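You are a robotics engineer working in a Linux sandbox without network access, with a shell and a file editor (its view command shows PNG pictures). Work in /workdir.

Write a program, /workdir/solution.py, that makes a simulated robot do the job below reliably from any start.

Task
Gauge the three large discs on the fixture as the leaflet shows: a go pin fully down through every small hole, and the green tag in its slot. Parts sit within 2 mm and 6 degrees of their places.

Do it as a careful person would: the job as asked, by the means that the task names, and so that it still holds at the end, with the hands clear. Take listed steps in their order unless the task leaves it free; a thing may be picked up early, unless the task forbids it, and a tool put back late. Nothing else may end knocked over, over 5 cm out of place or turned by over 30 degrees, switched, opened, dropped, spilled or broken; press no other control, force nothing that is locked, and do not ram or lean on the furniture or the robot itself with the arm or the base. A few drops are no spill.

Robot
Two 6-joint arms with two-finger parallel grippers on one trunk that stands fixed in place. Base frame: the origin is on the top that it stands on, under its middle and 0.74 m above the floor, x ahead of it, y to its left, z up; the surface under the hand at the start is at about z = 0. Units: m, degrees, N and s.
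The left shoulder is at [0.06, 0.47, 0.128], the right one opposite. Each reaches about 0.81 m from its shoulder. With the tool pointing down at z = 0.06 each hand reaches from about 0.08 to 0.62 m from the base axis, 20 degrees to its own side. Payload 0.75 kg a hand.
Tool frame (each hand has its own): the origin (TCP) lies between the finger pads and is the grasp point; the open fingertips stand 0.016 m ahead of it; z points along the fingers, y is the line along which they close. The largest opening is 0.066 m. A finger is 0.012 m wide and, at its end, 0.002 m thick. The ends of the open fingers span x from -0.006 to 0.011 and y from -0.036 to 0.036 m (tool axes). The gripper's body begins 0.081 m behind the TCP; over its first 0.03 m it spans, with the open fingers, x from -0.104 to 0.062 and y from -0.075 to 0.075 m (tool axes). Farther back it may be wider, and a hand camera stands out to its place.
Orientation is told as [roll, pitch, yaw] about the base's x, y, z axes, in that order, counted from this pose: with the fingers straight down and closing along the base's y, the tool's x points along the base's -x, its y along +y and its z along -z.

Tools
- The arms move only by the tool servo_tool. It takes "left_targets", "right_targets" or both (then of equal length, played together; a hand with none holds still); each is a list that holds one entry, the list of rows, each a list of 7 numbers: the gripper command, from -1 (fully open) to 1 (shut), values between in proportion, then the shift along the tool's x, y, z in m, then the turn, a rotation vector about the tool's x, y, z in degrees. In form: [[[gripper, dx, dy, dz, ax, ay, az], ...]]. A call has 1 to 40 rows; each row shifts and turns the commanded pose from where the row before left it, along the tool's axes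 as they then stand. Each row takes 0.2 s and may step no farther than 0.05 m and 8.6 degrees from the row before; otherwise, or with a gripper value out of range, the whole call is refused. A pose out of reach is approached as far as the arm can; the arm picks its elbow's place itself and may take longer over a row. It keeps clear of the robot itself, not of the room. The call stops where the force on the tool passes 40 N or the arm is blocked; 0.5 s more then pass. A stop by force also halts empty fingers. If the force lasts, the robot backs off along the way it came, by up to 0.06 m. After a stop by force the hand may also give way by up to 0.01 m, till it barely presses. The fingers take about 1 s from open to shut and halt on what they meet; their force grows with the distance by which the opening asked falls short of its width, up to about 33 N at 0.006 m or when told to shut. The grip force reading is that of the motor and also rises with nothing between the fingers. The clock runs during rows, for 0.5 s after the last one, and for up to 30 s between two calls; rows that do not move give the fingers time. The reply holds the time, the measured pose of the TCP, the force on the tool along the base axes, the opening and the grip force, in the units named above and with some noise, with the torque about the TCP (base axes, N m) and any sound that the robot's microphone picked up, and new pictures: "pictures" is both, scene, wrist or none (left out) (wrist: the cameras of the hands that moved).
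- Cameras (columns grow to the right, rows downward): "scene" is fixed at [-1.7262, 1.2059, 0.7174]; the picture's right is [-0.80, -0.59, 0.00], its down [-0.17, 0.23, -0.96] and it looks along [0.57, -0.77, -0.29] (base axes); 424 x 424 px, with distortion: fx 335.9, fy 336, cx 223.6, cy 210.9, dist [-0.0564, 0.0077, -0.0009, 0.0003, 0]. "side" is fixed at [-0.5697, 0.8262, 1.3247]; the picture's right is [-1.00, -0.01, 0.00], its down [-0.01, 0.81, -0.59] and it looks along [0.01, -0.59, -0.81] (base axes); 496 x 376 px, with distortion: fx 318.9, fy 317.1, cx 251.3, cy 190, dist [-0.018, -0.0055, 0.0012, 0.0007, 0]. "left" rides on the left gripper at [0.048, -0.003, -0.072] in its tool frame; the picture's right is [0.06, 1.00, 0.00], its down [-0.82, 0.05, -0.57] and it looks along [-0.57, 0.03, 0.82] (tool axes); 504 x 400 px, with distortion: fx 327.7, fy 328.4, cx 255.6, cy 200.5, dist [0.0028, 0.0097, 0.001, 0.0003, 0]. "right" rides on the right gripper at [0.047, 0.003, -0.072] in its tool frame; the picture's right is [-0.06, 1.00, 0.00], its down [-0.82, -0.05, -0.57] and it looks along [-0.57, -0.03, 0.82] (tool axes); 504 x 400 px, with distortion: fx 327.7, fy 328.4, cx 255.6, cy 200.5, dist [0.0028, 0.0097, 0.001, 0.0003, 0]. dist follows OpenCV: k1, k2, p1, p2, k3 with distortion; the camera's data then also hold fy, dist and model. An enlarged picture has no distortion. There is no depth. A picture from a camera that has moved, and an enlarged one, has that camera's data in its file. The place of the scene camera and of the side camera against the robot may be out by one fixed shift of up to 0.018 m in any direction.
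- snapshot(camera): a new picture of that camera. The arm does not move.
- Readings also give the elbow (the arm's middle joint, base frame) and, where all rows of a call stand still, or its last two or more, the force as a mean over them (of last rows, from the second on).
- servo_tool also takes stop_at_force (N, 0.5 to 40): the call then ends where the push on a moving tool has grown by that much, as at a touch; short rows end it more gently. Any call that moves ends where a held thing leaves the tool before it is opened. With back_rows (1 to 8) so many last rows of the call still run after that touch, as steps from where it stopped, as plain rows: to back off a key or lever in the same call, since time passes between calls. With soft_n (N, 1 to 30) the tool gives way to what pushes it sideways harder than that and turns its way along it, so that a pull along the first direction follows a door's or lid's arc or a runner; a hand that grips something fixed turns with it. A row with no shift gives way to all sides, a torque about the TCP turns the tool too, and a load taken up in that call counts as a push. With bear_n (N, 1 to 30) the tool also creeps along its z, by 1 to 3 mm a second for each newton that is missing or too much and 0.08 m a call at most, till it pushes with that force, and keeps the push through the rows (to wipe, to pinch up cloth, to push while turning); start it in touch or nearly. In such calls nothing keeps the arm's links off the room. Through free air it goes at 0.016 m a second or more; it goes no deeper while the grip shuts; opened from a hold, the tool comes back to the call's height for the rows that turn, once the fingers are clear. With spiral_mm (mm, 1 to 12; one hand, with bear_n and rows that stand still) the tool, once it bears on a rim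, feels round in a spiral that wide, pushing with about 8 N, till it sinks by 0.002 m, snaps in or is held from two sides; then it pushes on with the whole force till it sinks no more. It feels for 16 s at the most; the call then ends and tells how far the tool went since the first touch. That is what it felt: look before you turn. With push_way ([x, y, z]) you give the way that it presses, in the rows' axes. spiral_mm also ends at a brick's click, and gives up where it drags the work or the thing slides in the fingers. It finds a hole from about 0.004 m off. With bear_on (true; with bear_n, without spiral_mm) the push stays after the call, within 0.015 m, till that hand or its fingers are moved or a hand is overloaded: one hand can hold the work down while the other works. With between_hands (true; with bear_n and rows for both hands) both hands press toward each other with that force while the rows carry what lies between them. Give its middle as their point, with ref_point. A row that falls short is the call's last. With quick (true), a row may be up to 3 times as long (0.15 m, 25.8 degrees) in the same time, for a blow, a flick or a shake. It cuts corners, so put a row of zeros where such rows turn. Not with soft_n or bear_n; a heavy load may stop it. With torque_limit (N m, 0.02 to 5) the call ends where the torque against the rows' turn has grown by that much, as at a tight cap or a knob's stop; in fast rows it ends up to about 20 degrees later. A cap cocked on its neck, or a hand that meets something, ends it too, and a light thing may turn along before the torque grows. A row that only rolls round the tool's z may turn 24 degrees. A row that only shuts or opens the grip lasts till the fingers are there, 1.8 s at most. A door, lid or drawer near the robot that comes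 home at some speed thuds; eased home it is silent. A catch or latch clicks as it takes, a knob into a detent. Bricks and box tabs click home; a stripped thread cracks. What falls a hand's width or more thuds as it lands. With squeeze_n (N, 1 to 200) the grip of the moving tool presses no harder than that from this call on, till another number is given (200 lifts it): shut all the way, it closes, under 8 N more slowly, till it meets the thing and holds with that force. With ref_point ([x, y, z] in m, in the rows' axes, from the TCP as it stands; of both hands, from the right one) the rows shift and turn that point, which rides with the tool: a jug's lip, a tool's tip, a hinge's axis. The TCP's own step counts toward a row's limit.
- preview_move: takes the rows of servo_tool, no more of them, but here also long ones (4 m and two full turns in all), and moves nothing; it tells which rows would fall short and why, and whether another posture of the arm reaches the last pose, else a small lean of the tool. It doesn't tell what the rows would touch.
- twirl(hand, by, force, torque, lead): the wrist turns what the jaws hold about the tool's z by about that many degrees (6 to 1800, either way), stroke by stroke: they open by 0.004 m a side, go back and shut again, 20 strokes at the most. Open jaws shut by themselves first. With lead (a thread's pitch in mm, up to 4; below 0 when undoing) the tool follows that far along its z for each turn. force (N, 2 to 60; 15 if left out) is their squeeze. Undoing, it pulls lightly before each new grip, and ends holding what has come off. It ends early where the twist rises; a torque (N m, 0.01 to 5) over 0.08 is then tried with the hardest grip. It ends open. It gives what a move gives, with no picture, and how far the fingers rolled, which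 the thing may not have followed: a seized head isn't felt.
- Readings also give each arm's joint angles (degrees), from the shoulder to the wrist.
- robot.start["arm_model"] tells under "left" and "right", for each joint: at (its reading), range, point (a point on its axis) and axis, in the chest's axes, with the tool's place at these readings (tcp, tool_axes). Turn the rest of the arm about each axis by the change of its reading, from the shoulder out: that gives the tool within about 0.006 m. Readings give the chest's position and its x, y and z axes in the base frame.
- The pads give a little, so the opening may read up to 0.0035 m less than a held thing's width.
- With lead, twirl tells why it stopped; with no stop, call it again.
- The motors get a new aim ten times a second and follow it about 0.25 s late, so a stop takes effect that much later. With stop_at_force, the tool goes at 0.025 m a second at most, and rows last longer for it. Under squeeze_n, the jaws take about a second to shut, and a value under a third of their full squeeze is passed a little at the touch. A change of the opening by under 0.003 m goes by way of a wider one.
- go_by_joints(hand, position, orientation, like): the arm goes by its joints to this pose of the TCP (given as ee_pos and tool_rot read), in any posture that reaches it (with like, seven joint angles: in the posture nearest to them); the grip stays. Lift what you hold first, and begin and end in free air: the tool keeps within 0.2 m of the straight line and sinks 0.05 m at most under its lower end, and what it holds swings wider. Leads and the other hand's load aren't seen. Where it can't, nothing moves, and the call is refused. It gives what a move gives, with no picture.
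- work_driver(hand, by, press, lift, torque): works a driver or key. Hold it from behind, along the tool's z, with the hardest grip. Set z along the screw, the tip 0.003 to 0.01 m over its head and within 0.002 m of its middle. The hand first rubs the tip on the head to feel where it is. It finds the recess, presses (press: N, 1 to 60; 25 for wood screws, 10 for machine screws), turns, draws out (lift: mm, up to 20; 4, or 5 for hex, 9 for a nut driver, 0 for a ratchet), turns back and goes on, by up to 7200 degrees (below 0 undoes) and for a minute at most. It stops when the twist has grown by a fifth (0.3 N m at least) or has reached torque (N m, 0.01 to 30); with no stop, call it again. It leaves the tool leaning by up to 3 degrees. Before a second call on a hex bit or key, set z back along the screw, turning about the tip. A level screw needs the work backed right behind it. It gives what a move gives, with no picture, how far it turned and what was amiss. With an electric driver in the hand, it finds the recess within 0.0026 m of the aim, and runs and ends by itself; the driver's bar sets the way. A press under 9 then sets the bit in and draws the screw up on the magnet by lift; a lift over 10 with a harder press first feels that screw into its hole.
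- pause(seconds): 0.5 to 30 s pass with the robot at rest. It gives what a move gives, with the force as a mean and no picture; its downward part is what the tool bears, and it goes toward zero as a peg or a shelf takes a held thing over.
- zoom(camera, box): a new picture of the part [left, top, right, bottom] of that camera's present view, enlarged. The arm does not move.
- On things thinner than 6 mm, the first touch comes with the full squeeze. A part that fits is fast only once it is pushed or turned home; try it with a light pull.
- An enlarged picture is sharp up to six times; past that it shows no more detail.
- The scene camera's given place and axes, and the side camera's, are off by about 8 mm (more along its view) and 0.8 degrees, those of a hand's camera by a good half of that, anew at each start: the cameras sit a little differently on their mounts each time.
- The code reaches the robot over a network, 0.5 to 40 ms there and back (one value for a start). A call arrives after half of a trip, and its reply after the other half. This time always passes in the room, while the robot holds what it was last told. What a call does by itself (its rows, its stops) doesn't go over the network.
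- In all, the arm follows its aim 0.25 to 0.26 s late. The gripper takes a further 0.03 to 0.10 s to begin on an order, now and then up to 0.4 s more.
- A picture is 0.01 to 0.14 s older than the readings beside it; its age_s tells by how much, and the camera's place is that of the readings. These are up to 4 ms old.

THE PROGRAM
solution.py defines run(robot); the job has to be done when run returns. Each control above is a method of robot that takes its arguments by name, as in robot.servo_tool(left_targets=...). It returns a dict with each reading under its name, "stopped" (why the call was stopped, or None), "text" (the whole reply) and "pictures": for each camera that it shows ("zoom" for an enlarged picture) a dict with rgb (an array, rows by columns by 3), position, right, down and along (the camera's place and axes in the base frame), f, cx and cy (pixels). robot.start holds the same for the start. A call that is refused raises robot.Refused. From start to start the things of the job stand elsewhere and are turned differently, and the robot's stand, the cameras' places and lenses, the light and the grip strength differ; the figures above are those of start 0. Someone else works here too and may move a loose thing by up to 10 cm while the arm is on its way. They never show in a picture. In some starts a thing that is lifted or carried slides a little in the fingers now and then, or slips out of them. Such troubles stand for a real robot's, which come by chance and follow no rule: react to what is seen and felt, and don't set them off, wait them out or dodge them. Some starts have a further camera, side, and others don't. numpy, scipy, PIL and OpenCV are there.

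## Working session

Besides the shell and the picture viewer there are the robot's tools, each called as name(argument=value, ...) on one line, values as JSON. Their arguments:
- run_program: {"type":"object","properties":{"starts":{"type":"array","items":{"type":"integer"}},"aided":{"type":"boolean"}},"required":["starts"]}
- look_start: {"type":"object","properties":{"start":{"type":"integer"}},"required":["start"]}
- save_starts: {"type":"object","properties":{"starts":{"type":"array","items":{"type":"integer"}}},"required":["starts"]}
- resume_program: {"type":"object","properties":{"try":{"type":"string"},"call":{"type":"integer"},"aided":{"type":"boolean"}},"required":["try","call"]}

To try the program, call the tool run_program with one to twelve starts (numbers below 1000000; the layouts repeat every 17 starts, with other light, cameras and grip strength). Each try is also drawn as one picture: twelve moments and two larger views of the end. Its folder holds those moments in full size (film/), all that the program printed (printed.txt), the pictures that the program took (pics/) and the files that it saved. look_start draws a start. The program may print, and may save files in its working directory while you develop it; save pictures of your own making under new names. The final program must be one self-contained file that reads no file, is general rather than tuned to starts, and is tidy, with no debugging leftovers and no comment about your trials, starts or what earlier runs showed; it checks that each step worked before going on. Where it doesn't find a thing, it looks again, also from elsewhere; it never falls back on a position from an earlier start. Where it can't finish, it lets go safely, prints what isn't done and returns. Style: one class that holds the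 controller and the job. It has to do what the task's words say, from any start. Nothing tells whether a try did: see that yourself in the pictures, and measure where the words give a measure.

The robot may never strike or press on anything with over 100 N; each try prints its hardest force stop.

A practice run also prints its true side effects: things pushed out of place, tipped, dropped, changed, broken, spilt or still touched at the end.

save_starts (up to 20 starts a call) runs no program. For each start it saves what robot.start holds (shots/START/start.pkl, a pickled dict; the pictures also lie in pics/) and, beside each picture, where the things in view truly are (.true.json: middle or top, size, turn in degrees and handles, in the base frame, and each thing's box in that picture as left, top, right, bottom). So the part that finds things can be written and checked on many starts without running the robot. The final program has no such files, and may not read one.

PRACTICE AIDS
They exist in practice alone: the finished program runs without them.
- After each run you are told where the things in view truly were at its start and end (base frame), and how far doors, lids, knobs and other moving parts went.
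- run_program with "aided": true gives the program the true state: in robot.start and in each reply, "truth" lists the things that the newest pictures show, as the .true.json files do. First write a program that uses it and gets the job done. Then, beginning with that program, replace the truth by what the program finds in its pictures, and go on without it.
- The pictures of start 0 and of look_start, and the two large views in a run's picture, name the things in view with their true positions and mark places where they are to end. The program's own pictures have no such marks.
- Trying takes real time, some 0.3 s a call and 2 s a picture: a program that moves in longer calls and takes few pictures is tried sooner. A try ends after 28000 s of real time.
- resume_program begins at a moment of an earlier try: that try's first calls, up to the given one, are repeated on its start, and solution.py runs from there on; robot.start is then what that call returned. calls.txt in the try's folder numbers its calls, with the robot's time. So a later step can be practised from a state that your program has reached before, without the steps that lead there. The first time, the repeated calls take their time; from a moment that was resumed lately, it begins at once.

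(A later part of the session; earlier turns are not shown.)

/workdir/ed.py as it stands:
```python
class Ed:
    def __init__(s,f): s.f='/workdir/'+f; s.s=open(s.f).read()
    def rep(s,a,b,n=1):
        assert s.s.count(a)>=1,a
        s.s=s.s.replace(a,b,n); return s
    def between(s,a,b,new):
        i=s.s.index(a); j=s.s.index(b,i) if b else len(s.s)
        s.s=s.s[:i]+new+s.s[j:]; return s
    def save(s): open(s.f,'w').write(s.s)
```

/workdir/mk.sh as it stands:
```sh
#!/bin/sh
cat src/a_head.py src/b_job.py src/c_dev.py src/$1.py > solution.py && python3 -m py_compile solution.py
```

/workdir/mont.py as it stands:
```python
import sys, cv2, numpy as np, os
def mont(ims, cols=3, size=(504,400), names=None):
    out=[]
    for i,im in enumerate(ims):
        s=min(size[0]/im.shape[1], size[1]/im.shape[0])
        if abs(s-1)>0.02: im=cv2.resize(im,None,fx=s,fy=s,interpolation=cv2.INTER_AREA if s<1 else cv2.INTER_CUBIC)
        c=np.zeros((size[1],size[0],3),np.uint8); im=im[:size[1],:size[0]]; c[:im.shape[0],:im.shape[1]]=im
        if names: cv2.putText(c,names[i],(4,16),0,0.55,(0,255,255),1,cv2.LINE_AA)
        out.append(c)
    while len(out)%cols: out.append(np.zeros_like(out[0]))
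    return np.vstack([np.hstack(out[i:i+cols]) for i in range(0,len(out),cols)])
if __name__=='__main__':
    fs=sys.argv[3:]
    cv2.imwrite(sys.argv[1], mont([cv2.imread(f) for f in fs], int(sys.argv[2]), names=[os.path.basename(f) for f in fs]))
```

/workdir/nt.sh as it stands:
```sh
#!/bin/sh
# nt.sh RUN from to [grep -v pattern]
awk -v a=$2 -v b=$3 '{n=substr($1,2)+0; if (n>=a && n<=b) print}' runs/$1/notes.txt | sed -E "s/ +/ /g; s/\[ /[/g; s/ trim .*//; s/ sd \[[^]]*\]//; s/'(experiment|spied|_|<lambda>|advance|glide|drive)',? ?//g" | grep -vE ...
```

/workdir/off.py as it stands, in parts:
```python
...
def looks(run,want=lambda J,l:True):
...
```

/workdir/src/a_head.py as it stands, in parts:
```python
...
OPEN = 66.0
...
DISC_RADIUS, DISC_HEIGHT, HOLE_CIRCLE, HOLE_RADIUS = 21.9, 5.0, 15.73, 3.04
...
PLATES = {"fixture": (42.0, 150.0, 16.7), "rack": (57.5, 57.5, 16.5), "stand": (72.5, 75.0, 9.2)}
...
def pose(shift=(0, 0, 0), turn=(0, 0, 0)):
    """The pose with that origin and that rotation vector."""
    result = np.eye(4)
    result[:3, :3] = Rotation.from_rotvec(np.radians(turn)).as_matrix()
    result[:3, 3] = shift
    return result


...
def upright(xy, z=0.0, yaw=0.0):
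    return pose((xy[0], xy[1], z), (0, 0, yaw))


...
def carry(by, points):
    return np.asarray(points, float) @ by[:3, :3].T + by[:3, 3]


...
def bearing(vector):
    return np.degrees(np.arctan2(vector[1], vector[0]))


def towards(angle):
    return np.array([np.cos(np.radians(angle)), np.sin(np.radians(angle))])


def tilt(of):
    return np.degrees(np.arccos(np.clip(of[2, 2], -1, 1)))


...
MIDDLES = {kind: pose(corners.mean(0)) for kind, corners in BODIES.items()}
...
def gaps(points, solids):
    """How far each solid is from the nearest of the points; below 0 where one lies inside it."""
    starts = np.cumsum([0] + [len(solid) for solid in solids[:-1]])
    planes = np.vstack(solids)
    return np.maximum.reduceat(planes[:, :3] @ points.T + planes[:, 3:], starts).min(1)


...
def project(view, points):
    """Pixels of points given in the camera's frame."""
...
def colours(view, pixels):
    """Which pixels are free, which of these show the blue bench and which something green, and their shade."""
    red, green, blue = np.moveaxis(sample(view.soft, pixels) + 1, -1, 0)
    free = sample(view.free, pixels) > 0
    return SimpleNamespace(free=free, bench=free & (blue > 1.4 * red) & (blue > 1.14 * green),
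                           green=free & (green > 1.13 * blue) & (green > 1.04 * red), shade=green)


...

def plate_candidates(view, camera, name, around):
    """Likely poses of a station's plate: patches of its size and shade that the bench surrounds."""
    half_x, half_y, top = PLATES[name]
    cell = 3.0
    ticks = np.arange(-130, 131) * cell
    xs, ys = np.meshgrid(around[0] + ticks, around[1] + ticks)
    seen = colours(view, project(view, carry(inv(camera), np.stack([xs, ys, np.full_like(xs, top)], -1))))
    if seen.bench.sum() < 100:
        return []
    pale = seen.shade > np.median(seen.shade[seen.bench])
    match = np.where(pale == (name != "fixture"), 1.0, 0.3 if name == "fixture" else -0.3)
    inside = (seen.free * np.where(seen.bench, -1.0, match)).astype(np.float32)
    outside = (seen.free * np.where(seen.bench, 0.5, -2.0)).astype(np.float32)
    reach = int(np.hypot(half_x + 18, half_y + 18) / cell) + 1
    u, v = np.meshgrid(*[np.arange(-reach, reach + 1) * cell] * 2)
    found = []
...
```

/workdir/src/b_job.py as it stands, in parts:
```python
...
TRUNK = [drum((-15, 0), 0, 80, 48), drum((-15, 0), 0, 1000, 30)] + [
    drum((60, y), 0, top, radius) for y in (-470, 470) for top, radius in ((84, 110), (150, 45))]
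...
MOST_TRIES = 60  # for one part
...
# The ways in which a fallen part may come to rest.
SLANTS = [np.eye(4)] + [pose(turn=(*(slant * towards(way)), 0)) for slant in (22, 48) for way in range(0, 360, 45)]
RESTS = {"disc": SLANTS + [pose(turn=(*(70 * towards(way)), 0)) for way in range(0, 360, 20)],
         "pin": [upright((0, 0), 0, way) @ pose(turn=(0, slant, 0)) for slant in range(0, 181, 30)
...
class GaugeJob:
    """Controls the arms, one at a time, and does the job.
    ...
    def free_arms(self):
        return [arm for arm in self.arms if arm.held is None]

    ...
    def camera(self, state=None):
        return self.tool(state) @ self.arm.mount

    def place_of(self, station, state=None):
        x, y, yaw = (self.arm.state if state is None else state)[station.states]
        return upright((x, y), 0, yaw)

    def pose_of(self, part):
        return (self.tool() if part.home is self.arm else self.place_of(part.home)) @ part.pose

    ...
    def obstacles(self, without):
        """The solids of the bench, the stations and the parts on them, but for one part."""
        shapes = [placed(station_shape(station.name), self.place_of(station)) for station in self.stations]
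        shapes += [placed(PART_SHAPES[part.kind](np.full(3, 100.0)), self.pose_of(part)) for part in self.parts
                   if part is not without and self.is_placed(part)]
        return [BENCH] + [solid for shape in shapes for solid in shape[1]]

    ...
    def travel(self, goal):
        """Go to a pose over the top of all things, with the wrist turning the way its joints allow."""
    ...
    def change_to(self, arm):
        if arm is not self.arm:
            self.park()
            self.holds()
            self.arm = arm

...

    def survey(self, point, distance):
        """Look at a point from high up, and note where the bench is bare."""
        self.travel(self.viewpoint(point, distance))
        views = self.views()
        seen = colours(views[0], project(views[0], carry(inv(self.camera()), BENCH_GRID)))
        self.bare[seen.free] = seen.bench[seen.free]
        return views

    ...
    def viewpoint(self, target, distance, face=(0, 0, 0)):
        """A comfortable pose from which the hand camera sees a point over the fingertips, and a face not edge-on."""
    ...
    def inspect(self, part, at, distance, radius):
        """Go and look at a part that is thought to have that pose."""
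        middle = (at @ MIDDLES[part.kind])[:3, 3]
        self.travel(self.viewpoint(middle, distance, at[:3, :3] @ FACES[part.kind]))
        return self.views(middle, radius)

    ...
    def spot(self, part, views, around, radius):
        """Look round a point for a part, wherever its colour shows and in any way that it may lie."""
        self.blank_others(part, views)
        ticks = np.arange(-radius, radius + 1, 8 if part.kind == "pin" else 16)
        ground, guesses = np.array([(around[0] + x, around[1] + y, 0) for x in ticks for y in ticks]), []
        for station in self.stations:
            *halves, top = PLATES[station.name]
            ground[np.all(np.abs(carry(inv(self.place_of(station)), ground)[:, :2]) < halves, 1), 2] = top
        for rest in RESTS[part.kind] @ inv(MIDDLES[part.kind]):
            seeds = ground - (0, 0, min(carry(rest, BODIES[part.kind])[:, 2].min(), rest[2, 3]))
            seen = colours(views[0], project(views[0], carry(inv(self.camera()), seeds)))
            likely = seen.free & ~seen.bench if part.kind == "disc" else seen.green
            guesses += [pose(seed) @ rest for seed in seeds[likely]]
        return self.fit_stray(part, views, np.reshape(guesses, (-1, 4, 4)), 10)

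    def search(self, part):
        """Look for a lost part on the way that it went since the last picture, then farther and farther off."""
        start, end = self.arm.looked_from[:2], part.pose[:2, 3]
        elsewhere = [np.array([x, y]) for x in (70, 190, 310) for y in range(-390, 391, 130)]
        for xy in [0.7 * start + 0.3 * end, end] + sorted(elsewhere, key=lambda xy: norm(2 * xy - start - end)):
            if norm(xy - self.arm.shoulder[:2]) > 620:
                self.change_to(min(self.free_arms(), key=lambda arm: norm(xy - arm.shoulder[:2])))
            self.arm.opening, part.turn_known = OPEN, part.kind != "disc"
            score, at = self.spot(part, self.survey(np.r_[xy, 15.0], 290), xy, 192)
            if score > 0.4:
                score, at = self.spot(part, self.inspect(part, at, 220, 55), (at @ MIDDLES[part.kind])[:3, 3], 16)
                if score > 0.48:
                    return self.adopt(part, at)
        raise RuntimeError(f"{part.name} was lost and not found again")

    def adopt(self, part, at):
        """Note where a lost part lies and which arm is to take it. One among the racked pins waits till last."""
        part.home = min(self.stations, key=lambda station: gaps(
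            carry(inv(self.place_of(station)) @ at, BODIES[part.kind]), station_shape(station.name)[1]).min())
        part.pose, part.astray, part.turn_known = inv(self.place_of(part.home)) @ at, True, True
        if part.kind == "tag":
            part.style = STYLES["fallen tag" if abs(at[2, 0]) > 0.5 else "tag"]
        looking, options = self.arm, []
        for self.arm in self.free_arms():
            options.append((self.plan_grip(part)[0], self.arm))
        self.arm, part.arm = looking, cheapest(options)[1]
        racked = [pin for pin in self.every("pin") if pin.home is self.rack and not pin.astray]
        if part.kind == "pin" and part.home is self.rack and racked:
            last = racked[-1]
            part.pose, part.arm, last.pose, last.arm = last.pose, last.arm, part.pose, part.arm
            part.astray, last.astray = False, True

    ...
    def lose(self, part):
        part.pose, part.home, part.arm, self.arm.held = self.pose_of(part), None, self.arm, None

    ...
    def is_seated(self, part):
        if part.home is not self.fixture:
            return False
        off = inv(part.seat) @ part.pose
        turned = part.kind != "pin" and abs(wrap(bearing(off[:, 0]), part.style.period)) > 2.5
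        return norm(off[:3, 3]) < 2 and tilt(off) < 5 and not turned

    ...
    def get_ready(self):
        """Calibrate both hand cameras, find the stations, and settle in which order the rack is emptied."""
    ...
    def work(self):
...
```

```bash
cd /workdir && cp src/a_head.py src/a_head_v10.py; cp src/b_job.py src/b_job_v10.py; python - <<'E'
from ed import Ed
e=Ed('src/b_job.py')
e.rep('''    def survey(self, point, distance):
        """Look at a point from high up, and note where the bench is bare."""
        self.travel(self.viewpoint(point, distance))
''','''    def survey(self, point, distance, face=(0, 0, 0)):
        """Look at a point from high up, and note where the bench is bare."""
        self.travel(self.viewpoint(point, distance, face))
''')
e.rep('''[pose(turn=(*(70 * towards(way)), 0)) for way in range(0, 360, 20)],''','''[pose(turn=(*(slant * towards(way)), 0))
                           for slant in (70, 90) for way in range(0, 360, 20)],''')
e.between('    def search(self','    def adopt(','''    def search(self, part):
        """Look for a lost part on the way that it went since the last picture, then farther and farther off.

        Each spot is seen from above and from both sides, as the part may stand on its edge."""
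        start, end = self.arm.looked_from[:2], part.pose[:2, 3]
        elsewhere = [np.array([x, y]) for x in (70, 190, 310) for y in range(-390, 391, 130)]
        spots = [0.7 * start + 0.3 * end, end] + sorted(elsewhere, key=lambda xy: norm(2 * xy - start - end))
        for xy, side in product(spots, (0, 1, -1)):
            if norm(xy - self.arm.shoulder[:2]) > 620:
                self.change_to(min(self.free_arms(), key=lambda arm: norm(xy - arm.shoulder[:2])))
            self.arm.opening, part.turn_known = OPEN, part.kind != "disc"
            face = 0.8 * side * towards(bearing(xy - self.arm.shoulder[:2]) + 65 * side)
            score, at = self.spot(part, self.survey(np.r_[xy, 15.0], 290, (*face, 0)), xy, 192)
            if score > 0.4:
                score, at = self.spot(part, self.inspect(part, at, 220, 55), (at @ MIDDLES[part.kind])[:3, 3], 16)
                if score > 0.48:
                    return self.adopt(part, at)
        raise RuntimeError(f"{part.name} was lost and not found again")

''').save()
E
cat > src/e14.py <<'E'


def experiment(self):
    self.get_ready()
    for p in self.parts[:4]:
        p.home, p.pose, p.turn_known = self.fixture, p.seat, True
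    part = self.parts[4]
    start = self.pose_of(part)[:3, 3]
    self.lose(part)
    part.pose = pose(0.5 * (start + carry(self.place_of(self.fixture), part.seat[:3, 3])))
    self.arm.looked_from = start
    GaugeJob.get_ready = lambda self: None
    GaugeJob.unseated = lambda self: [p for p in self.parts[:5] if not self.is_seated(p)]
    self.work()
    print("tries", part.tries)
E
./mk.sh e14
```

```text
(no output)
```

resume_program(try="038_start1025", call=209, aided=true)

```text
start 1025: the program ran to its end; ended at 1994 s after 264 calls; force stops 0; side effects: none; picture: runs/039_start1025/film.png
truly, at the start (base frame, m): gauged tag middle [0.293, 0.259, 0.041], turned -83.0 degrees; large flange disc middle [0.21, 0.328, 0.027], turned -31.0 degrees; go pin middle [0.303, -0.257, 0.03], turned -99.0 degrees; go pin middle [0.297, -0.292, 0.03], turned -99.0 degrees; go pin middle [0.291, -0.328, 0.03], turned -99.0 degrees; large flange disc middle [0.219, 0.248, 0.027], turned 32.0 degrees; go pin middle [0.338, -0.263, 0.03], turned -99.0 degrees; go pin middle [0.333, -0.298, 0.03], turned -99.0 degrees; go pin middle [0.327, -0.334, 0.03], turned -99.0 degrees; large flange disc middle [0.284, 0.337, 0.027], turned -75.0 degrees; go pin middle [0.374, -0.268, 0.03], turned -99.0 degrees; go pin middle [0.368, -0.304, 0.03], turned -99.0 degrees; go pin middle [0.362, -0.339, 0.03], turned -99.0 degrees; gauge fixture middle [0.308, -0.01, 0.02], turned -90.0 degrees; leaflet middle [0.566, 0.0, 0.133], turned -99.0 degrees; pin rack middle [0.333, -0.298, 0.009], turned -99.0 degrees
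truly, at the end (base frame, m): gauged tag middle [0.293, 0.259, 0.041], turned -83.0 degrees; large flange disc middle [0.261, 0.16, 0.022], turned -53.0 degrees; go pin middle [0.303, -0.257, 0.03], turned -99.0 degrees; large flange disc middle [0.219, 0.248, 0.027], turned 32.0 degrees; go pin middle [0.338, -0.263, 0.03], turned -99.0 degrees; go pin middle [0.333, -0.298, 0.03], turned -99.0 degrees; large flange disc middle [0.308, 0.1, 0.035], turned -120.0 degrees; go pin middle [0.374, -0.268, 0.03], turned -99.0 degrees; go pin middle [0.368, -0.304, 0.03], turned -99.0 degrees; go pin middle [0.362, -0.339, 0.03], turned -99.0 degrees; disc stand middle [0.249, 0.292, 0.016], turned -83.0 degrees; pin rack middle [0.333, -0.298, 0.009], turned -99.0 degrees; gearbox cover middle [0.283, 0.635, 0.008], turned -86.0 degrees; ring gear middle [0.278, 0.78, 0.009], turned -84.0 degrees
Stopped: disc 2 was lost and not found again. Not done: disc 2.
tries 1
calls 264 pictures 146 time 1994.0
```

```bash
cd /workdir && grep -E "stray|SEARCH|TEXT|STOP" runs/039_start1025/notes.txt | sed -E "s/ +/ /g; s/\[ /[/g" | cut -c1-100 | head -n 44; ls runs/039_start1025/pics | head -n 14 | tr '\n' ' '; python show.py 039_start1025 4 0.95 9:20
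```

```text
[20 p9] SEARCH disc 2
[22 p10] stray 4318 0.31 [226.1 243.1 46.5] tilt 76 way 139
[24 p11] stray 3731 0.37 [262.5 351.8 33.6] tilt 74 way -8
[26 p12] stray 4534 0.46 [220.9 261.7 11. ] tilt 165 way 75
[29 p14] stray 371 0.18 [209.3 243.8 43.5] tilt 112 way -153
[31 p15] stray 4814 0.4 [316.3 18.6 15.6] tilt 112 way -67
[33 p16] stray 4147 0.41 [475.4 53.3 20.6] tilt 61 way -29
[36 p18] stray 449 0.22 [485.4 44.9 10.5] tilt 173 way -116
[38 p19] stray 3506 0.33 [311.4 -29.4 35.5] tilt 101 way -56
[40 p20] stray 4281 0.28 [223.1 245.5 45.6] tilt 105 way -24
[42 p21] stray 3971 0.35 [261.3 337.9 35.4] tilt 67 way 24
[44 p22] stray 4699 0.44 [220.3 260.1 11.3] tilt 175 way 128
[47 p24] stray 424 0.19 [204.7 243. 56.3] tilt 118 way -135
[49 p25] stray 4863 0.4 [502.3 122.4 5.5] tilt 169 way -178
[51 p26] stray 4412 0.46 [519.6 214.7 8.1] tilt 171 way 11
[54 p28] stray 477 0.19 [506.9 213.8 12.4] tilt 163 way -162
[56 p29] stray 4915 0.46 [496.4 118.4 12.3] tilt 167 way -103
[59 p31] stray 458 0.22 [492.6 126.8 20.6] tilt 83 way -18
[61 p32] stray 4153 0.5 [312.7 -47.7 40.7] tilt 152 way -22
[64 p34] stray 477 0.28 [308.7 -40.9 40.1] tilt 156 way -111
[66 p35] stray 4504 0.38 [310.7 -50.7 34.2] tilt 164 way -133
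[68 p36] stray 3283 0.41 [8.6 -39.8 24.1] tilt 40 way 136
[71 p38] stray 267 0.28 [-5.4 -53.6 8.2] tilt 137 way -43
[73 p39] stray 5799 0.3 [282.1 350.5 34.6] tilt 67 way 125
[75 p40] stray 5425 0.43 [265.5 351.9 32.6] tilt 86 way 1
[78 p42] stray 477 0.21 [269.5 358.6 45.7] tilt 88 way -9
[80 p43] stray 6151 0.47 [218.6 267.4 21.5] tilt 76 way -81
[83 p45] stray 424 0.17 [209. 244.7 43.3] tilt 111 way -151
[85 p46] stray 5667 0.43 [315.3 -63.1 18.7] tilt 101 way -80
[88 p48] stray 477 0.25 [315.7 -54.3 21.7] tilt 179 way -54
[90 p49] stray 5935 0.45 [522.5 217.7 7.3] tilt 165 way 63
[93 p51] stray 477 0.2 [513.1 206.7 5.2] tilt 158 way 122
[95 p52] stray 4495 0.4 [313.2 -67.3 23.9] tilt 58 way -91
[98 p54] stray 477 0.29 [314.2 -56.8 24.9] tilt 180 way -59
[100 p55] stray 3286 0.39 [504.5 207.3 15.6] tilt 161 way 168
[102 p56] stray 2306 0.37 [270.7 352.6 36.4] tilt 101 way -9
[104 p57] stray 3411 0.45 [508.4 209.1 12.2] tilt 169 way -104
[107 p59] stray 458 0.21 [513.5 205.5 4.4] tilt 162 way 155
[109 p60] stray 4015 0.28 [181.6 343.1 15. ] tilt 162 way 125
[111 p61] stray 5616 0.39 [182.9 251.6 26.2] tilt 19 way 117
[113 p62] stray 7546 0.41 [-152.7 50.2 14.2] tilt 87 way -89
[116 p64] stray 477 0.04 [-173. 45.6 29.7] tilt 85 way -117
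[117 p64] TEXT ['work', 'spied', '_', '<lambda>', 'advance', 'spied', '_', '<lambda>', 'search', 'su
[118 p65] stray 4435 0.41 [-26.6 -22.6 18.4] tilt 91 way -25
246_left.json 246_left.png 249_right.json 249_right.png 251_right.json 251_right.png 253_right.json 253_right.png 256_right.json 256_right.png 258_right.json 258_right.png 261_left.json 261_left.png 
```

View /workdir/my/a.png

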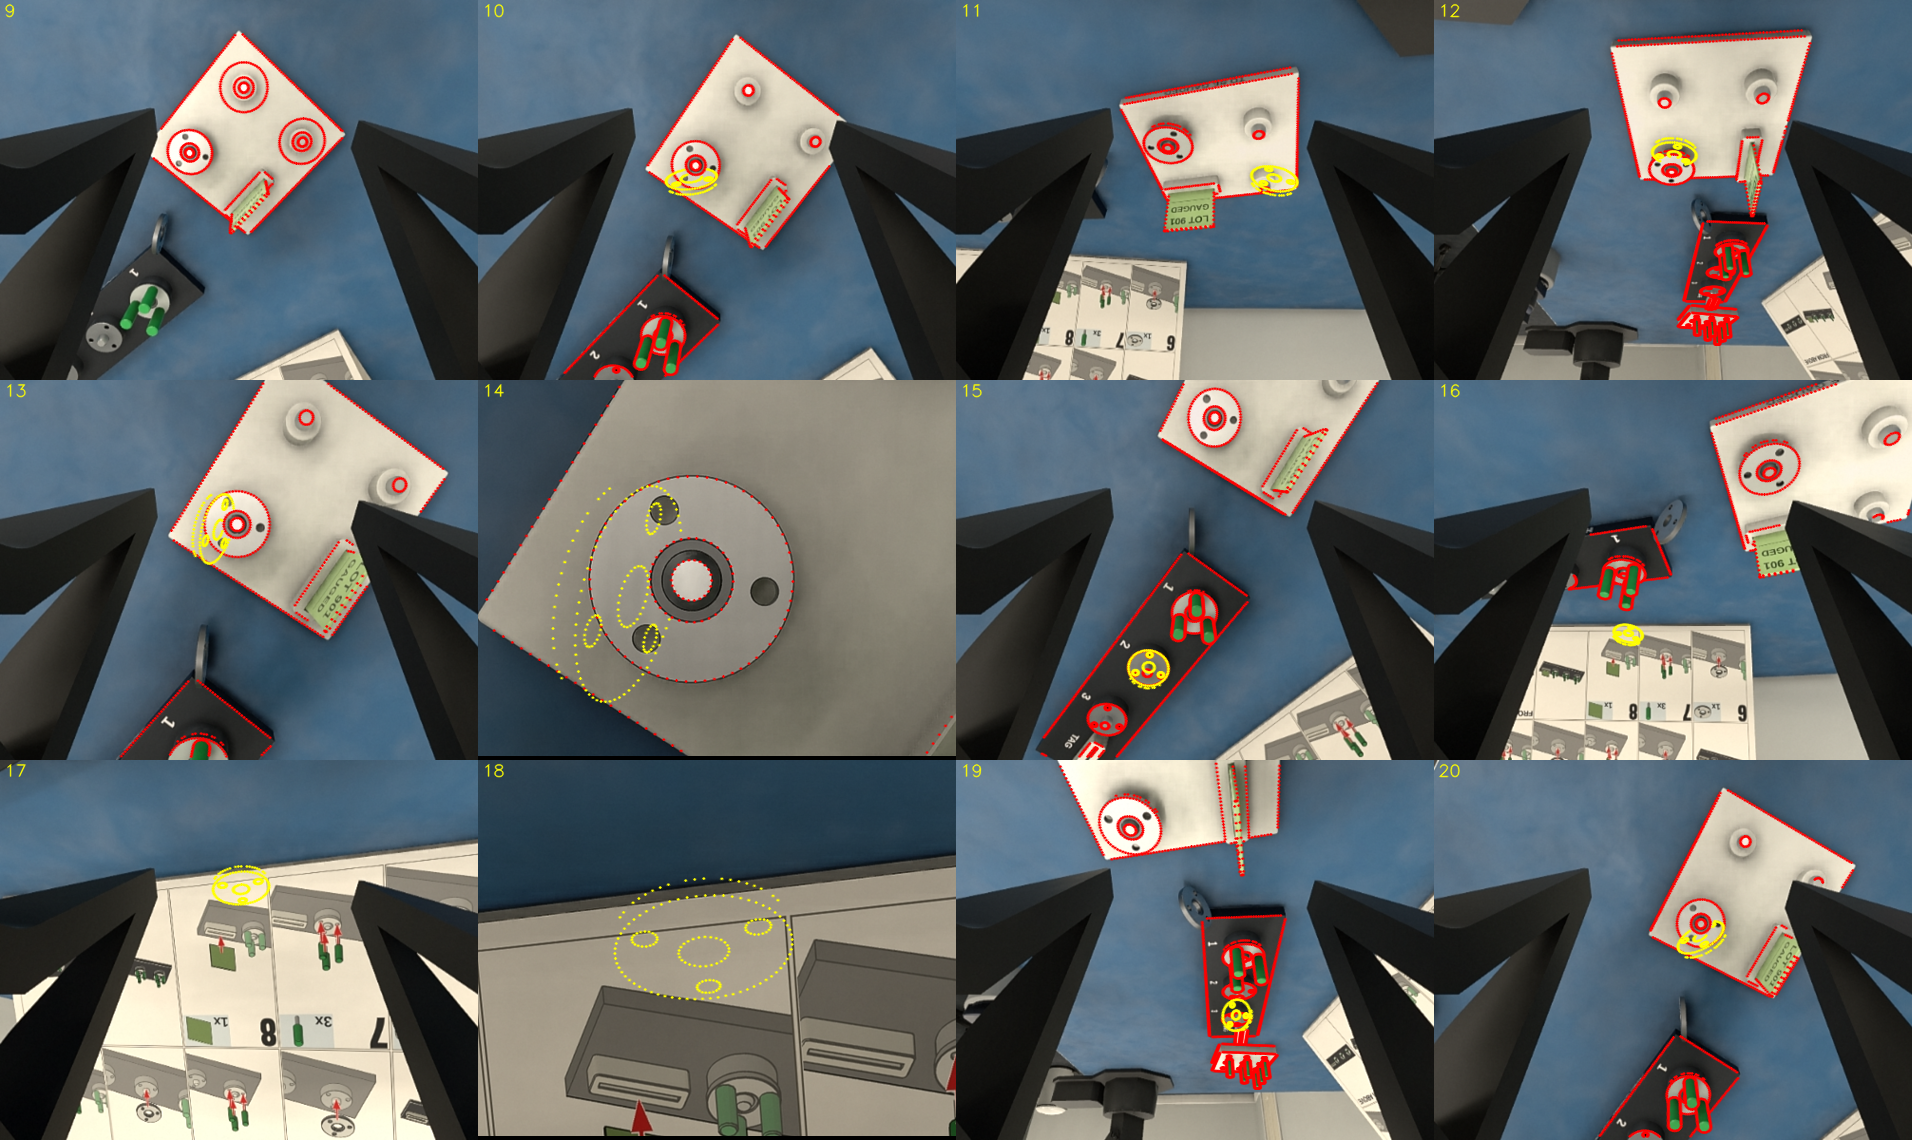

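```bash
cd /workdir && grep -lE "spot\(|fit_stray" t*.py; ls -t t*.py | head -n 12 | tr '\n' ' '; for f in $(grep -lE "spot\(" t*.py | tail -n 2); do echo "## $f"; cat $f; done; grep -c "SEARCH disc" runs/*/notes.txt | grep -v ":0" | sed 's/runs.//; s/.notes.txt//' | tr '\n' ' '
```

```text
t12.py
t21.py
t22.py
t41.py t40.py t39.py t38.py t37.py t36.py t35.py t34.py t33.py t20.py t32.py t31.py ## t21.py
"""t21.py RUN id... : spot offline at these pictures"""
from off import *
from mont import mont
ims=[];names=[]
for arg in sys.argv[1:]:
    run,ids=arg.split(':'); ids=[int(x) for x in ids.split(',')]
    for J,V,l in looks(run,lambda J,l:l['ids'][-1] in ids):
        part=next(p for p in J.parts if p.home is None); t=time.time()
        cam=J.camera(); ray=cam[:3,:3]@(0,-0.15,1); xy=(cam[:3,3]+ray*(15-cam[2,3])/ray[2])
        s,at=J.spot(part,V,xy,192 if len(V)==1 else 16)
        print(run,l['ids'],round(s,2),(at@MIDDLES[part.kind])[:3,3].round(1),round(tilt(at)),round(bearing(at[:,2])),round(time.time()-t,1),flush=True)
        seen=inv(J.camera())@at; ims.append(draw(V[-1],PART_SHAPES[part.kind](inv(seen)[:3,3]),seen,1)); names.append(f"{run[-3:]} {l['ids'][-1]} {s:.2f}")
cv2.imwrite('my/a.png',mont(ims,3,(504,400),names))
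## t22.py
"""t22.py VARIANT RUN:ids : spot offline with variants"""
import off
from off import *
from mont import mont
var=sys.argv[1]
if var=='rim':
    old=off.disc_shape
    def ds(eye):
        e,s=old(eye); z=0.15 if eye[2]>0 else DISC_HEIGHT-0.15
        r=ring((0,0),z,DISC_RADIUS,0,0.2); out=r[:,:2]/DISC_RADIUS; sight=eye-r[:,:3]
        return e+[r[(out*sight[:,:2]).sum(1)>0.25*norm(sight,axis=1)]],s
    PART_SHAPES['disc']=ds
ims=[];names=[]
for arg in sys.argv[2:]:
    run,ids=arg.split(':'); ids=[int(x) for x in ids.split(',')]
    for J,V,l in looks(run,lambda J,l:l['ids'][-1] in ids):
        part=next(p for p in J.parts if p.home is None); t=time.time()
        cam=J.camera(); xy=carry(cam,(0,-33,220))
        s,at=J.spot(part,V,xy,16)
        print(run,l['ids'],round(s,2),(at@MIDDLES[part.kind])[:3,3].round(1),round(tilt(at)),round(bearing(at[:,2])),round(time.time()-t,1),flush=True)
        seen=inv(J.camera())@at; ims.append(draw(V[-1],PART_SHAPES[part.kind](inv(seen)[:3,3]),seen,1)); names.append(f"{run[-3:]} {l['ids'][-1]} {s:.2f}")
cv2.imwrite(f'my/{var}.png',mont(ims,3,(504,400),names))
020_start106:3 020_start107:3 020_start108:1 020_start109:3 021_start201:14 021_start206:1 023_start201:14 024_start110:3 024_start111:2 024_start112:5 024_start113:1 024_start114:3 024_start115:13 024_start117:6 024_start118:14 024_start119:14 024_start123:3 024_start125:2 025_start111:1 025_start113:7 025_start115:7 025_start116:3 025_start117:4 025_start118:3 025_start119:4 025_start125:3 029_start222:1 029_start223:3 029_start227:2 029_start237:4 039_start1025:1 
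```

```bash
cd /workdir && cat > src/e15.py <<'E'


def experiment(self):
    self.get_ready()
    for p in self.parts[:4]:
        p.home, p.pose, p.turn_known = self.fixture, p.seat, True
    part = self.parts[4]
    self.lose(part)
    at = self.place_of(self.fixture) @ pose((-47, 170, 22), (0, 0, 37)) @ pose(turn=(0, 90, 0)) @ inv(MIDDLES["disc"])
    middle = (at @ MIDDLES["disc"])[:3, 3]
    for k, d in ((0.8, 220), (0.7, 180), (1, 220)):
        self.travel(self.viewpoint(middle, d, k * at[:3, 2]))
        views = self.views(middle, 55)
        score, found = self.spot(part, views, middle, 16)
    self.adopt(part, found)
    GaugeJob.get_ready = lambda self: None
    GaugeJob.unseated = lambda self: [p for p in self.parts[:5] if not self.is_seated(p)]
    old = GaugeJob.fit_stray
    def fs(self, part, views, guesses, reach):
        s, a = old(self, part, views, guesses, reach)
        return (s + 0.3 if len(guesses) == 1 else s), a
    GaugeJob.fit_stray = fs
    part.tries = MOST_TRIES - 1
    self.work()
E
./mk.sh e15
```

```text
(no output)
```

resume_program(try="038_start1025", call=209, aided=true)

```text
start 1025: the program ran to its end; ended at 413 s after 61 calls; force stops 0; side effects: none; picture: runs/040_start1025/film.png
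truly, at the start (base frame, m): gauged tag middle [0.293, 0.259, 0.041], turned -83.0 degrees; large flange disc middle [0.21, 0.328, 0.027], turned -31.0 degrees; go pin middle [0.303, -0.257, 0.03], turned -99.0 degrees; go pin middle [0.297, -0.292, 0.03], turned -99.0 degrees; go pin middle [0.291, -0.328, 0.03], turned -99.0 degrees; large flange disc middle [0.219, 0.248, 0.027], turned 32.0 degrees; go pin middle [0.338, -0.263, 0.03], turned -99.0 degrees; go pin middle [0.333, -0.298, 0.03], turned -99.0 degrees; go pin middle [0.327, -0.334, 0.03], turned -99.0 degrees; large flange disc middle [0.284, 0.337, 0.027], turned -75.0 degrees; go pin middle [0.374, -0.268, 0.03], turned -99.0 degrees; go pin middle [0.368, -0.304, 0.03], turned -99.0 degrees; go pin middle [0.362, -0.339, 0.03], turned -99.0 degrees; gauge fixture middle [0.308, -0.01, 0.02], turned -90.0 degrees; leaflet middle [0.566, 0.0, 0.133], turned -99.0 degrees; pin rack middle [0.333, -0.298, 0.009], turned -99.0 degrees
truly, at the end (base frame, m): gauged tag middle [0.293, 0.259, 0.041], turned -83.0 degrees; large flange disc middle [0.391, 0.388, 0.003], turned 177.0 degrees; go pin middle [0.303, -0.257, 0.03], turned -99.0 degrees; go pin middle [0.324, 0.1, 0.044], turned -11.0 degrees; go pin middle [0.3, 0.114, 0.044], turned 0.0 degrees; large flange disc middle [0.219, 0.248, 0.027], turned 32.0 degrees; go pin middle [0.338, -0.263, 0.03], turned -99.0 degrees; go pin middle [0.333, -0.298, 0.03], turned -99.0 degrees; large flange disc middle [0.308, 0.1, 0.035], turned -120.0 degrees; go pin middle [0.374, -0.268, 0.03], turned -99.0 degrees; go pin middle [0.368, -0.304, 0.03], turned -99.0 degrees; go pin middle [0.362, -0.339, 0.03], turned -99.0 degrees; disc stand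 middle [0.249, 0.292, 0.016], turned -83.0 degrees; pin rack middle [0.333, -0.298, 0.009], turned -99.0 degrees; gearbox cover middle [0.283, 0.635, 0.008], turned -86.0 degrees; ring gear middle [0.278, 0.78, 0.009], turned -84.0 degrees
Stopped: disc 2 could not be seated. Not done: disc 2.
calls 61 pictures 21 time 412.9
```

```bash
cd /workdir && W=210 ./nt.sh 040_start1025 21 70 "see "; python show.py 040_start1025 4 0.95 10 -11 11 13 15 16 17 18 19 20 21
```

```text
[23 p11] stray 17 0.28 [263. 168.5 23. ] tilt 96 way 36
[26 p13] stray 44 0.5 [263.3 167.4 21.2] tilt 91 way 38
[29 p15] stray 89 0.55 [263.1 167.8 21.2] tilt 90 way 38
[29 p15] PLAN left disc cost 9.36 lean 100.0 heading 38.12 q [63. 6. 127. -23. 35. 120.] strain 0.03 gap 3.06
[29 p15] PLAN right disc cost 10.64 lean 130.0 heading 37.66 q [82. 52. 52. -39. 55. 59.] strain 0.19 gap 5.74
[29 p15] ===== disc 2 from fixture t 358.7
[29 p15] PLAN left disc cost 9.36 lean 100.0 heading 38.12 q [63. 6. 127. -23. 35. 120.] strain 0.03 gap 3.06
[32 p17] stray 1 0.53 [263. 168.2 21.5] tilt 90 way 38 moved [-0.2 -0.4 0.1 -0. 0.1 0.1]
[35 p17] settle True 2 from [1.9 -5.5 13.4] to [0.2 -1.4 3.3] [-0.7 -0.3 0. ]
[37 p19] stray 1 0.57 [262.7 168. 22.1] tilt 91 way 38 moved [0.1 -0.6 -0.3 -0.4 0.1 0.3]
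[37 p19] settle True 0 from [0.9 -1.7 3. ] to [0.9 -1.7 3. ] [-0.6 -0.5 0.3]
[42 p19] ease (0.8 -1.7 22.9 F2) (-0.7 -0.4 17.9 F3) (-0.4 -0.5 13.2 F4) (-0.6 -0.9 8.7 F5) (-0.2 -0.6 4.4 F5) (-0.3 -1.2 -0.2 F5)
[43 p19] fingers 0 42.7 24.7
[45 p21] stray 1 0.5 [263.4 168. 22.5] tilt 90 way 38 moved [0.5 -0.2 0.6 0.4 0.2 -0. ]
[47 p21] ease (-0.0 -0.0 -13.0 F4) (-0.4 0.9 -3.8 F-8) (0.3 0.8 1.5 F-7)
[47 p21] LAY disc 2 lean 99.59
[50 p21] settle True 2 from [-3.4 -6.9 -0.4] to [-0.4 -1. -0.1] [-0.9 0.1 0.1]
[54 p21] ease (-0.4 -1.0 19.9 F2) (-1.8 -1.2 15.9 F3) (-2.5 -1.3 10.3 F4) (-3.2 -1.8 5.1 F3) (-3.7 -2.0 -0.8 F4)
[55 p21] fingers 66.0 65.6 0.1
[59 p21] ease (0.0 -0.0 -30.0 F2) (-0.6 -0.9 -21.4 F-6) (-0.3 -0.6 -14.0 F-6) (-0.3 0.5 -6.1 F-7) (0.3 1.1 0.3 F-6)
[59 p21] LAY done True [388. 392. 14.] tilt 43 way -89
```

View /workdir/my/a.png

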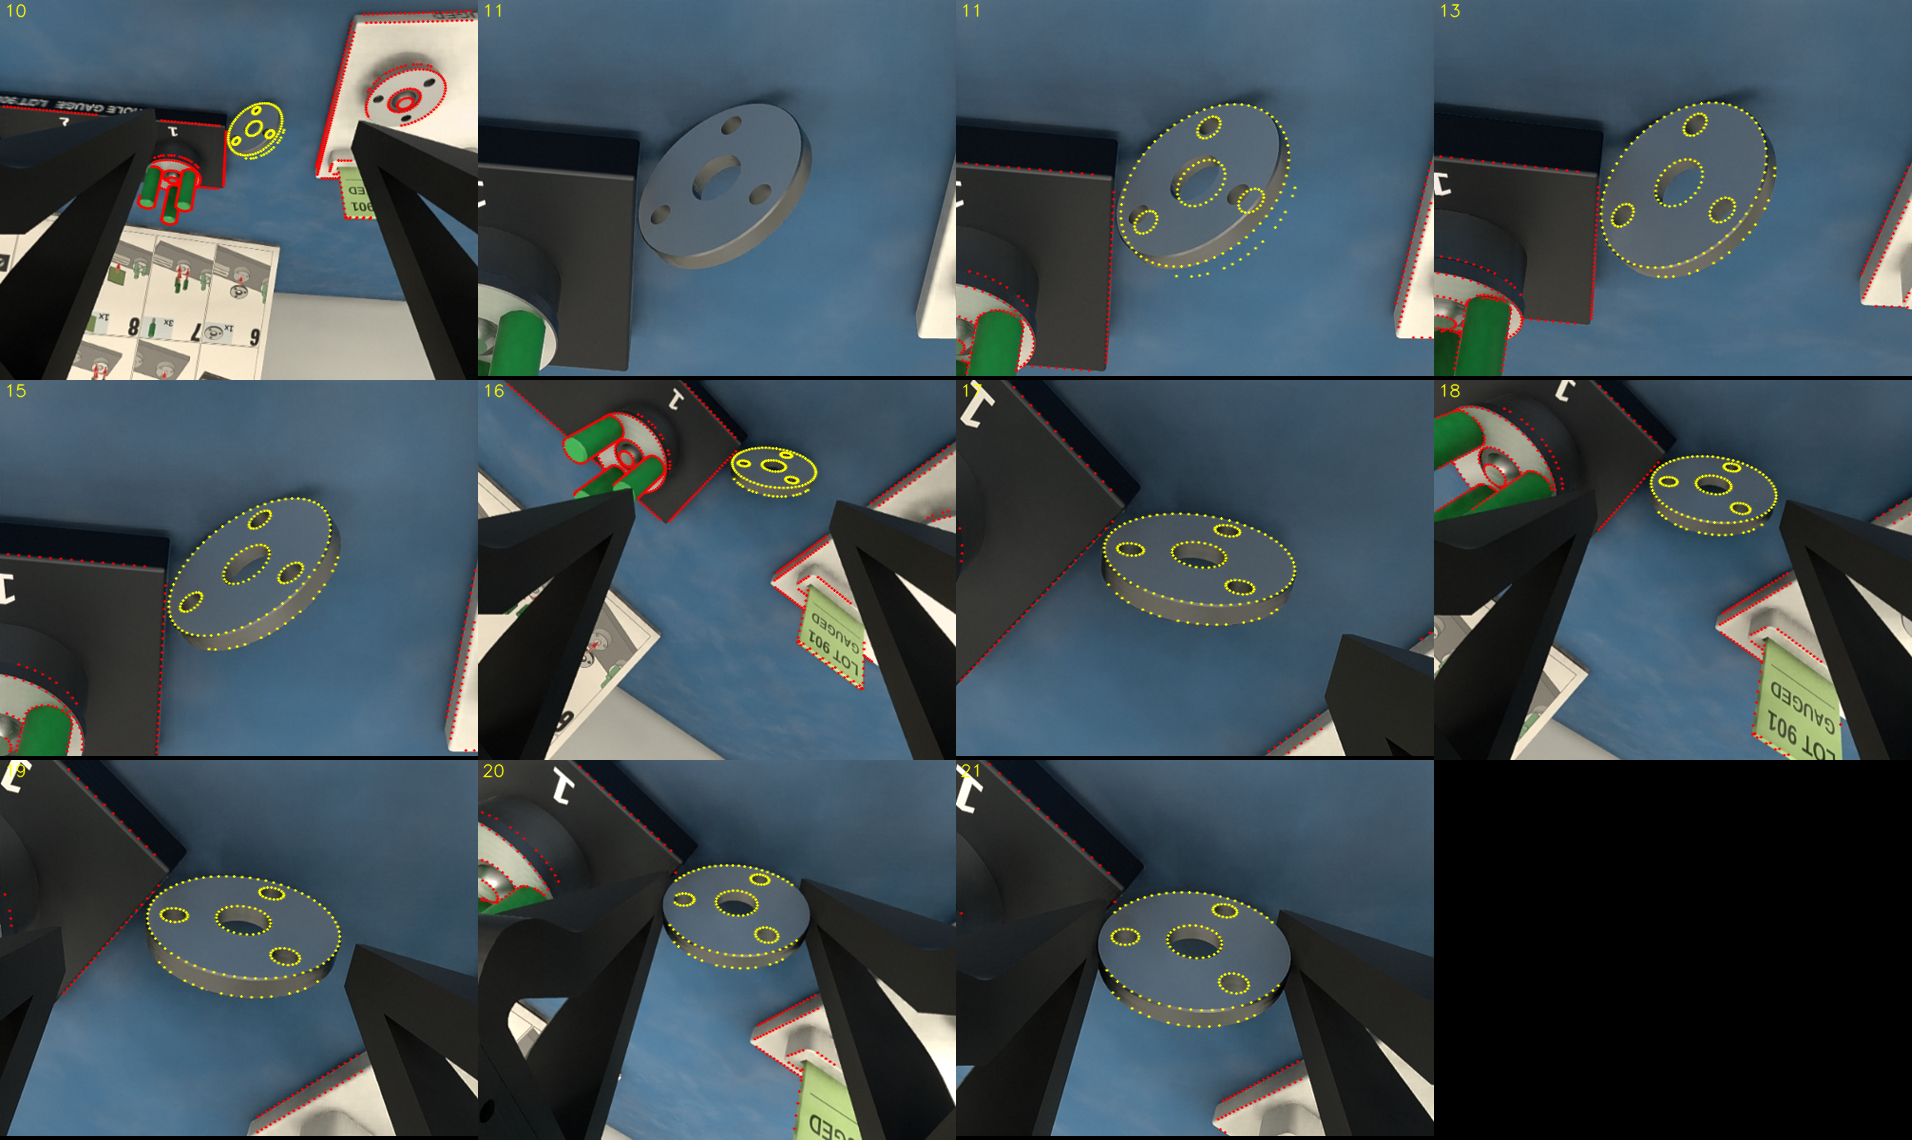

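```bash
cd /workdir && cp src/b_job_v10.py src/b_job.py && cp src/a_head_v10.py src/a_head.py && python - <<'E'
from ed import Ed
a=Ed('src/a_head.py')
a.rep('''def plate_candidates(view, camera, name, around):
    """Likely poses of a station's plate: patches of its size and shade that the bench surrounds."""
    half_x, half_y, top = PLATES[name]
    cell = 3.0
    ticks = np.arange(-130, 131) * cell
    xs, ys = np.meshgrid(around[0] + ticks, around[1] + ticks)
    seen = colours(view, project(view, carry(inv(camera), np.stack([xs, ys, np.full_like(xs, top)], -1))))
''','''def plan_view(view, camera, around, z, cell):
    """The x and y of a level grid round a point, and the colours seen there."""
    ticks = np.arange(-130, 131) * cell
    xs, ys = np.meshgrid(around[0] + ticks, around[1] + ticks)
    return xs, ys, colours(view, project(view, carry(inv(camera), np.stack([xs, ys, np.full_like(xs, z)], -1))))


def rim_candidates(view, camera, around):
    """Likely poses of a disc that stands on its rim: from above it is a narrow grey patch on the bench."""
    cell = 1.5
    xs, ys, seen = plan_view(view, camera, around, 1.5 * DISC_RADIUS, cell)
    wide = cv2.morphologyEx(np.uint8(~seen.bench), cv2.MORPH_OPEN, cv2.getStructuringElement(cv2.MORPH_ELLIPSE, (15, 15)))
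    narrow = ~seen.bench & (cv2.dilate(wide | seen.green, np.ones((3, 3))) == 0)
    for contour in cv2.findContours(np.uint8(narrow), cv2.RETR_EXTERNAL, cv2.CHAIN_APPROX_NONE)[0]:
        points = np.float32(contour[:, 0] * cell + (xs[0, 0], ys[0, 0]))
        xy, size, angle = cv2.minAreaRect(points)
        if 24 < max(size) < 56 and cv2.contourArea(points) > 2.2 * max(size):
            yield (upright(xy, DISC_RADIUS, angle + 90 * (size[0] > size[1]))
                   @ pose(turn=(0, 90, 0)) @ inv(MIDDLES["disc"]))


def plate_candidates(view, camera, name, around):
    """Likely poses of a station's plate: patches of its size and shade that the bench surrounds."""
    half_x, half_y, top = PLATES[name]
    cell = 3.0
    xs, ys, seen = plan_view(view, camera, around, top, cell)
''').save()
E
cat > t42.py <<'E'
from off import *
import glob
for run in sys.argv[1:]:
    n=0;out=[]
    for J,V,l in looks(run,lambda J,l:len(l['ids'])==1 and any(p.home is None for p in J.parts)):
        cam=J.camera(); xy=carry(cam,(0,-43.5,290)); n+=1
        if tilt(cam)<160: continue
        out.append(f"{l['ids'][0]}:"+",".join("(%.0f %.0f %.0f)"%(*(a@MIDDLES['disc'])[:2,3],bearing(a[:,2])%180) for a in rim_candidates(V[0],cam,xy)))
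    print(run,n,' '.join(out))
E
OMP_NUM_THREADS=1 python t42.py 039_start1025 024_start115 024_start118 024_start119 025_start113 025_start115 029_start222 029_start223 029_start237 024_start113 025_start111 2>&1 | cut -c1-1500
python - <<'E'
import re,glob
S=[]
for f in sorted(glob.glob('/workdir/runs/02[4-9]*/notes.txt')+glob.glob('/workdir/runs/03*/notes.txt')):
    kind=None
    for l in open(f):
        m=re.search(r'SEARCH (\w+)',l)
        if m: kind=m.group(1)
        m=re.search(r'stray (\d+) ([-\d.]+)',l)
        if m and kind=='disc' and 1<int(m.group(1))<=477: S.append(float(m.group(2)))
print(sorted(S))
E
```

```text
039_start1025 69 10:(265 168 30) 15:(262 167 30) 20:(258 172 40) 25: 39: 55: 60: 72:(262 471 16) 121: 128: 135:(11 -71 90) 138: 141:(441 -199 83)
024_start115 13 11:(276 230 4) 16:(275 224 0) 23:(276 222 11) 30:(277 221 0) 35:(276 221 4) 42:(277 224 11) 49:(279 222 4) 56:(278 223 4) 63:(277 224 4) 68:(276 219 0) 77:(333 323 90) 84:(402 514 90),(333 322 0) 91:(380 522 90),(332 324 0)
024_start118 16 11:(272 381 14) 18:(252 359 9) 23:(296 112 172),(262 74 90) 30:(254 340 10) 37:(256 348 0) 40: 41:(255 327 0) 48:(254 353 9) 55:(258 347 0) 60:(296 117 174) 67:(255 348 11) 74:(255 341 0) 80:(254 334 0) 87:(254 337 11) 92:(293 114 0),(242 72 90)
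024_start119 14 11: 18: 25: 32:(373 53 90) 39: 46: 53:(373 55 90) 60: 67:(374 57 90) 74:(375 55 90) 79: 86: 93:(374 55 90) 98:
025_start113 15 11:(85 297 85) 14:(56 258 0),(-23 138 0) 19:(81 293 96),(53 268 18),(-53 213 0) 28:(85 292 82),(-24 282 39),(54 276 43) 31:(-13 268 7) 34: 37:(263 326 11) 38: 39:(261 480 0),(-72 401 77),(-77 373 72),(237 201 90) 44:(-46 308 120),(80 290 111),(54 270 126),(-69 244 16) 47:(33 337 45),(85 289 99),(-27 284 36) 50: 59:(347 353 90) 78:(29 343 27),(-38 331 120),(85 296 67) 97:(49 259 153),(-45 244 96),(134 205 0)
025_start115 8 11:(276 226 0) 25:(384 517 90),(333 312 90) 34:(333 406 45) 43:(365 542 90) 44:(292 245 4) 63:(189 170 90),(-21 147 16),(368 64 169) 82:(166 166 90),(-21 103 0),(363 48 169)
029_start222 1 47:(228 178 95)
029_start223 3 13:(383 505 77) 22:(227 150 90),(22 117 0) 31:(291 449 90),(210 238 74)
029_start237 4 14:(261 384 0) 21:(262 416 0) 28:(260 417 0) 37:(260 373 16)
024_start113 23 11:(85 295 0) 12:(84 287 104),(50 263 142),(-26 129 0) 15:(86 289 82),(55 272 4) 16: 17:(270 372 14) 18: 19:(121 152 149) 20:(270 534 0),(-77 372 125) 23: 42: 45:(17 -69 90) 49:(300 -581 90)
025_start111 23 11: 12: 13: 14: 15: 17: 18: 19:(-6 70 90) 20:(271 524 0) 21: 34:(0 -94 0) 35: 38: 39: 42:(-3 -66 90) 43: 44: 45:(263 -510 0)
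[0.04, 0.11, 0.11, 0.13, 0.16, 0.17, 0.18, 0.19, 0.19, 0.19, 0.2, 0.2, 0.21, 0.21, 0.21, 0.21, 0.22, 0.22, 0.22, 0.22, 0.22, 0.22, 0.23, 0.23, 0.23, 0.24, 0.24, 0.25, 0.25, 0.25, 0.25, 0.25, 0.26, 0.27, 0.27, 0.28, 0.28, 0.28, 0.28, 0.29, 0.29, 0.29, 0.3, 0.3, 0.3, 0.3, 0.3, 0.31, 0.31, 0.31, 0.31, 0.31, 0.32, 0.32, 0.33, 0.34, 0.34, 0.34, 0.34, 0.34, 0.35, 0.37, 0.37, 0.37, 0.38, 0.38, 0.39, 0.41, 0.42, 0.42, 0.48, 0.48, 0.49, 0.49, 0.49, 0.51, 0.51, 0.54, 0.54, 0.55, 0.55, 0.59, 0.6, 0.63, 0.64, 0.64, 0.66, 0.66, 0.66, 0.69, 0.69, 0.7, 0.7, 0.7, 0.7, 0.71, 0.71, 0.71, 0.71, 0.72, 0.72, 0.72, 0.72, 0.73, 0.73, 0.73, 0.73, 0.73, 0.73, 0.73, 0.73, 0.73, 0.74, 0.74, 0.74, 0.74, 0.74, 0.74, 0.74, 0.74, 0.74, 0.74, 0.74, 0.74, 0.74, 0.75, 0.75, 0.75, 0.75, 0.75, 0.75, 0.75, 0.75, 0.75, 0.75, 0.75, 0.76, 0.76, 0.76, 0.76, 0.76, 0.76, 0.76, 0.76, 0.76, 0.77, 0.78, 0.78, 0.79, 0.79, 0.79, 0.8, 0.8, 0.8, 0.8, 0.81, 0.81, 0.82, 0.82, 0.82, 0.82, 0.82, 0.83, 0.83, 0.83, 0.83, 0.83, 0.84, 0.84, 0.85, 0.85, 0.85, 0.85, 0.86, 0.87, 0.88, 0.88, 0.88, 0.88, 0.89]
```

```bash
cd /workdir && python - <<'E'
from ed import Ed
a=Ed('src/a_head.py')
a.rep('''    wide = cv2.morphologyEx(np.uint8(~seen.bench), cv2.MORPH_OPEN, cv2.getStructuringElement(cv2.MORPH_ELLIPSE, (15, 15)))
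''','''    brush = cv2.getStructuringElement(cv2.MORPH_ELLIPSE, (15, 15))
    wide = cv2.morphologyEx(np.uint8(~seen.bench), cv2.MORPH_OPEN, brush)
''').save()
e=Ed('src/b_job.py')
e.rep('''[pose(turn=(*(70 * towards(way)), 0)) for way in range(0, 360, 20)],''','''[pose(turn=(*(slant * towards(way)), 0))
                           for slant in (70, 90) for way in range(0, 360, 20)],''')
e.rep('''            likely = seen.free & ~seen.bench if part.kind == "disc" else seen.green
''','''            # A standing disc takes on the bench's colour, so a close look tries every place.
            likely = seen.free & (~seen.bench | (len(views) > 1)) if part.kind == "disc" else seen.green
''')
e.between('''            score, at = self.spot(part, self.survey(''','''        raise RuntimeError(f"{part.name} was lost''','''            for guess in self.suspects(part, xy):
                middle = (guess @ MIDDLES[part.kind])[:3, 3]
                score, at = self.spot(part, self.inspect(part, guess, 220, 55), middle, 16)
                if score > 0.46:
                    return self.adopt(part, at)
''')
e.rep('''    def search(self, part):
''','''    def suspects(self, part, xy):
        """Survey the bench round a point. Gives the poses of the part that deserve a close look."""
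        views = self.survey(np.r_[xy, 15.0], 290)
        score, best = self.spot(part, views, xy, 192)
        standing = rim_candidates(views[0], self.camera(), xy) if part.kind == "disc" else []
        solids = self.obstacles(part)[1:] + TRUNK
        return [best] * int(score > 0.4) + [
            at for at in standing if at[0, 3] > 20 and gaps(at[None, :3, 3] * (1, 1, 0.2), solids).min() > 0]

    def search(self, part):
''').save()
import re,glob
S={}
for f in sorted(glob.glob('/workdir/runs/02[4-9]*/notes.txt')+glob.glob('/workdir/runs/03*/notes.txt')):
    kind=None;last=0
    for l in open(f):
        m=re.search(r'p(\d+)\] SEARCH (\w+)',l)
        if m: kind=m.group(2); last=int(m.group(1))
        m=re.search(r'p(\d+)\] +stray (\w+) ?([-\d.]+)?',l)
        if m:
            if m.group(3) and int(m.group(1))==last+2 and int(m.group(2))>1 and kind!='disc': S.setdefault(kind,[]).append(float(m.group(3)))
            last=int(m.group(1))
for k in S: print(k,[s for s in sorted(S[k]) if s<0.62],len(S[k]))
E
./mk.sh e14
```

```text
pin [] 3
tag [0.36] 66
```

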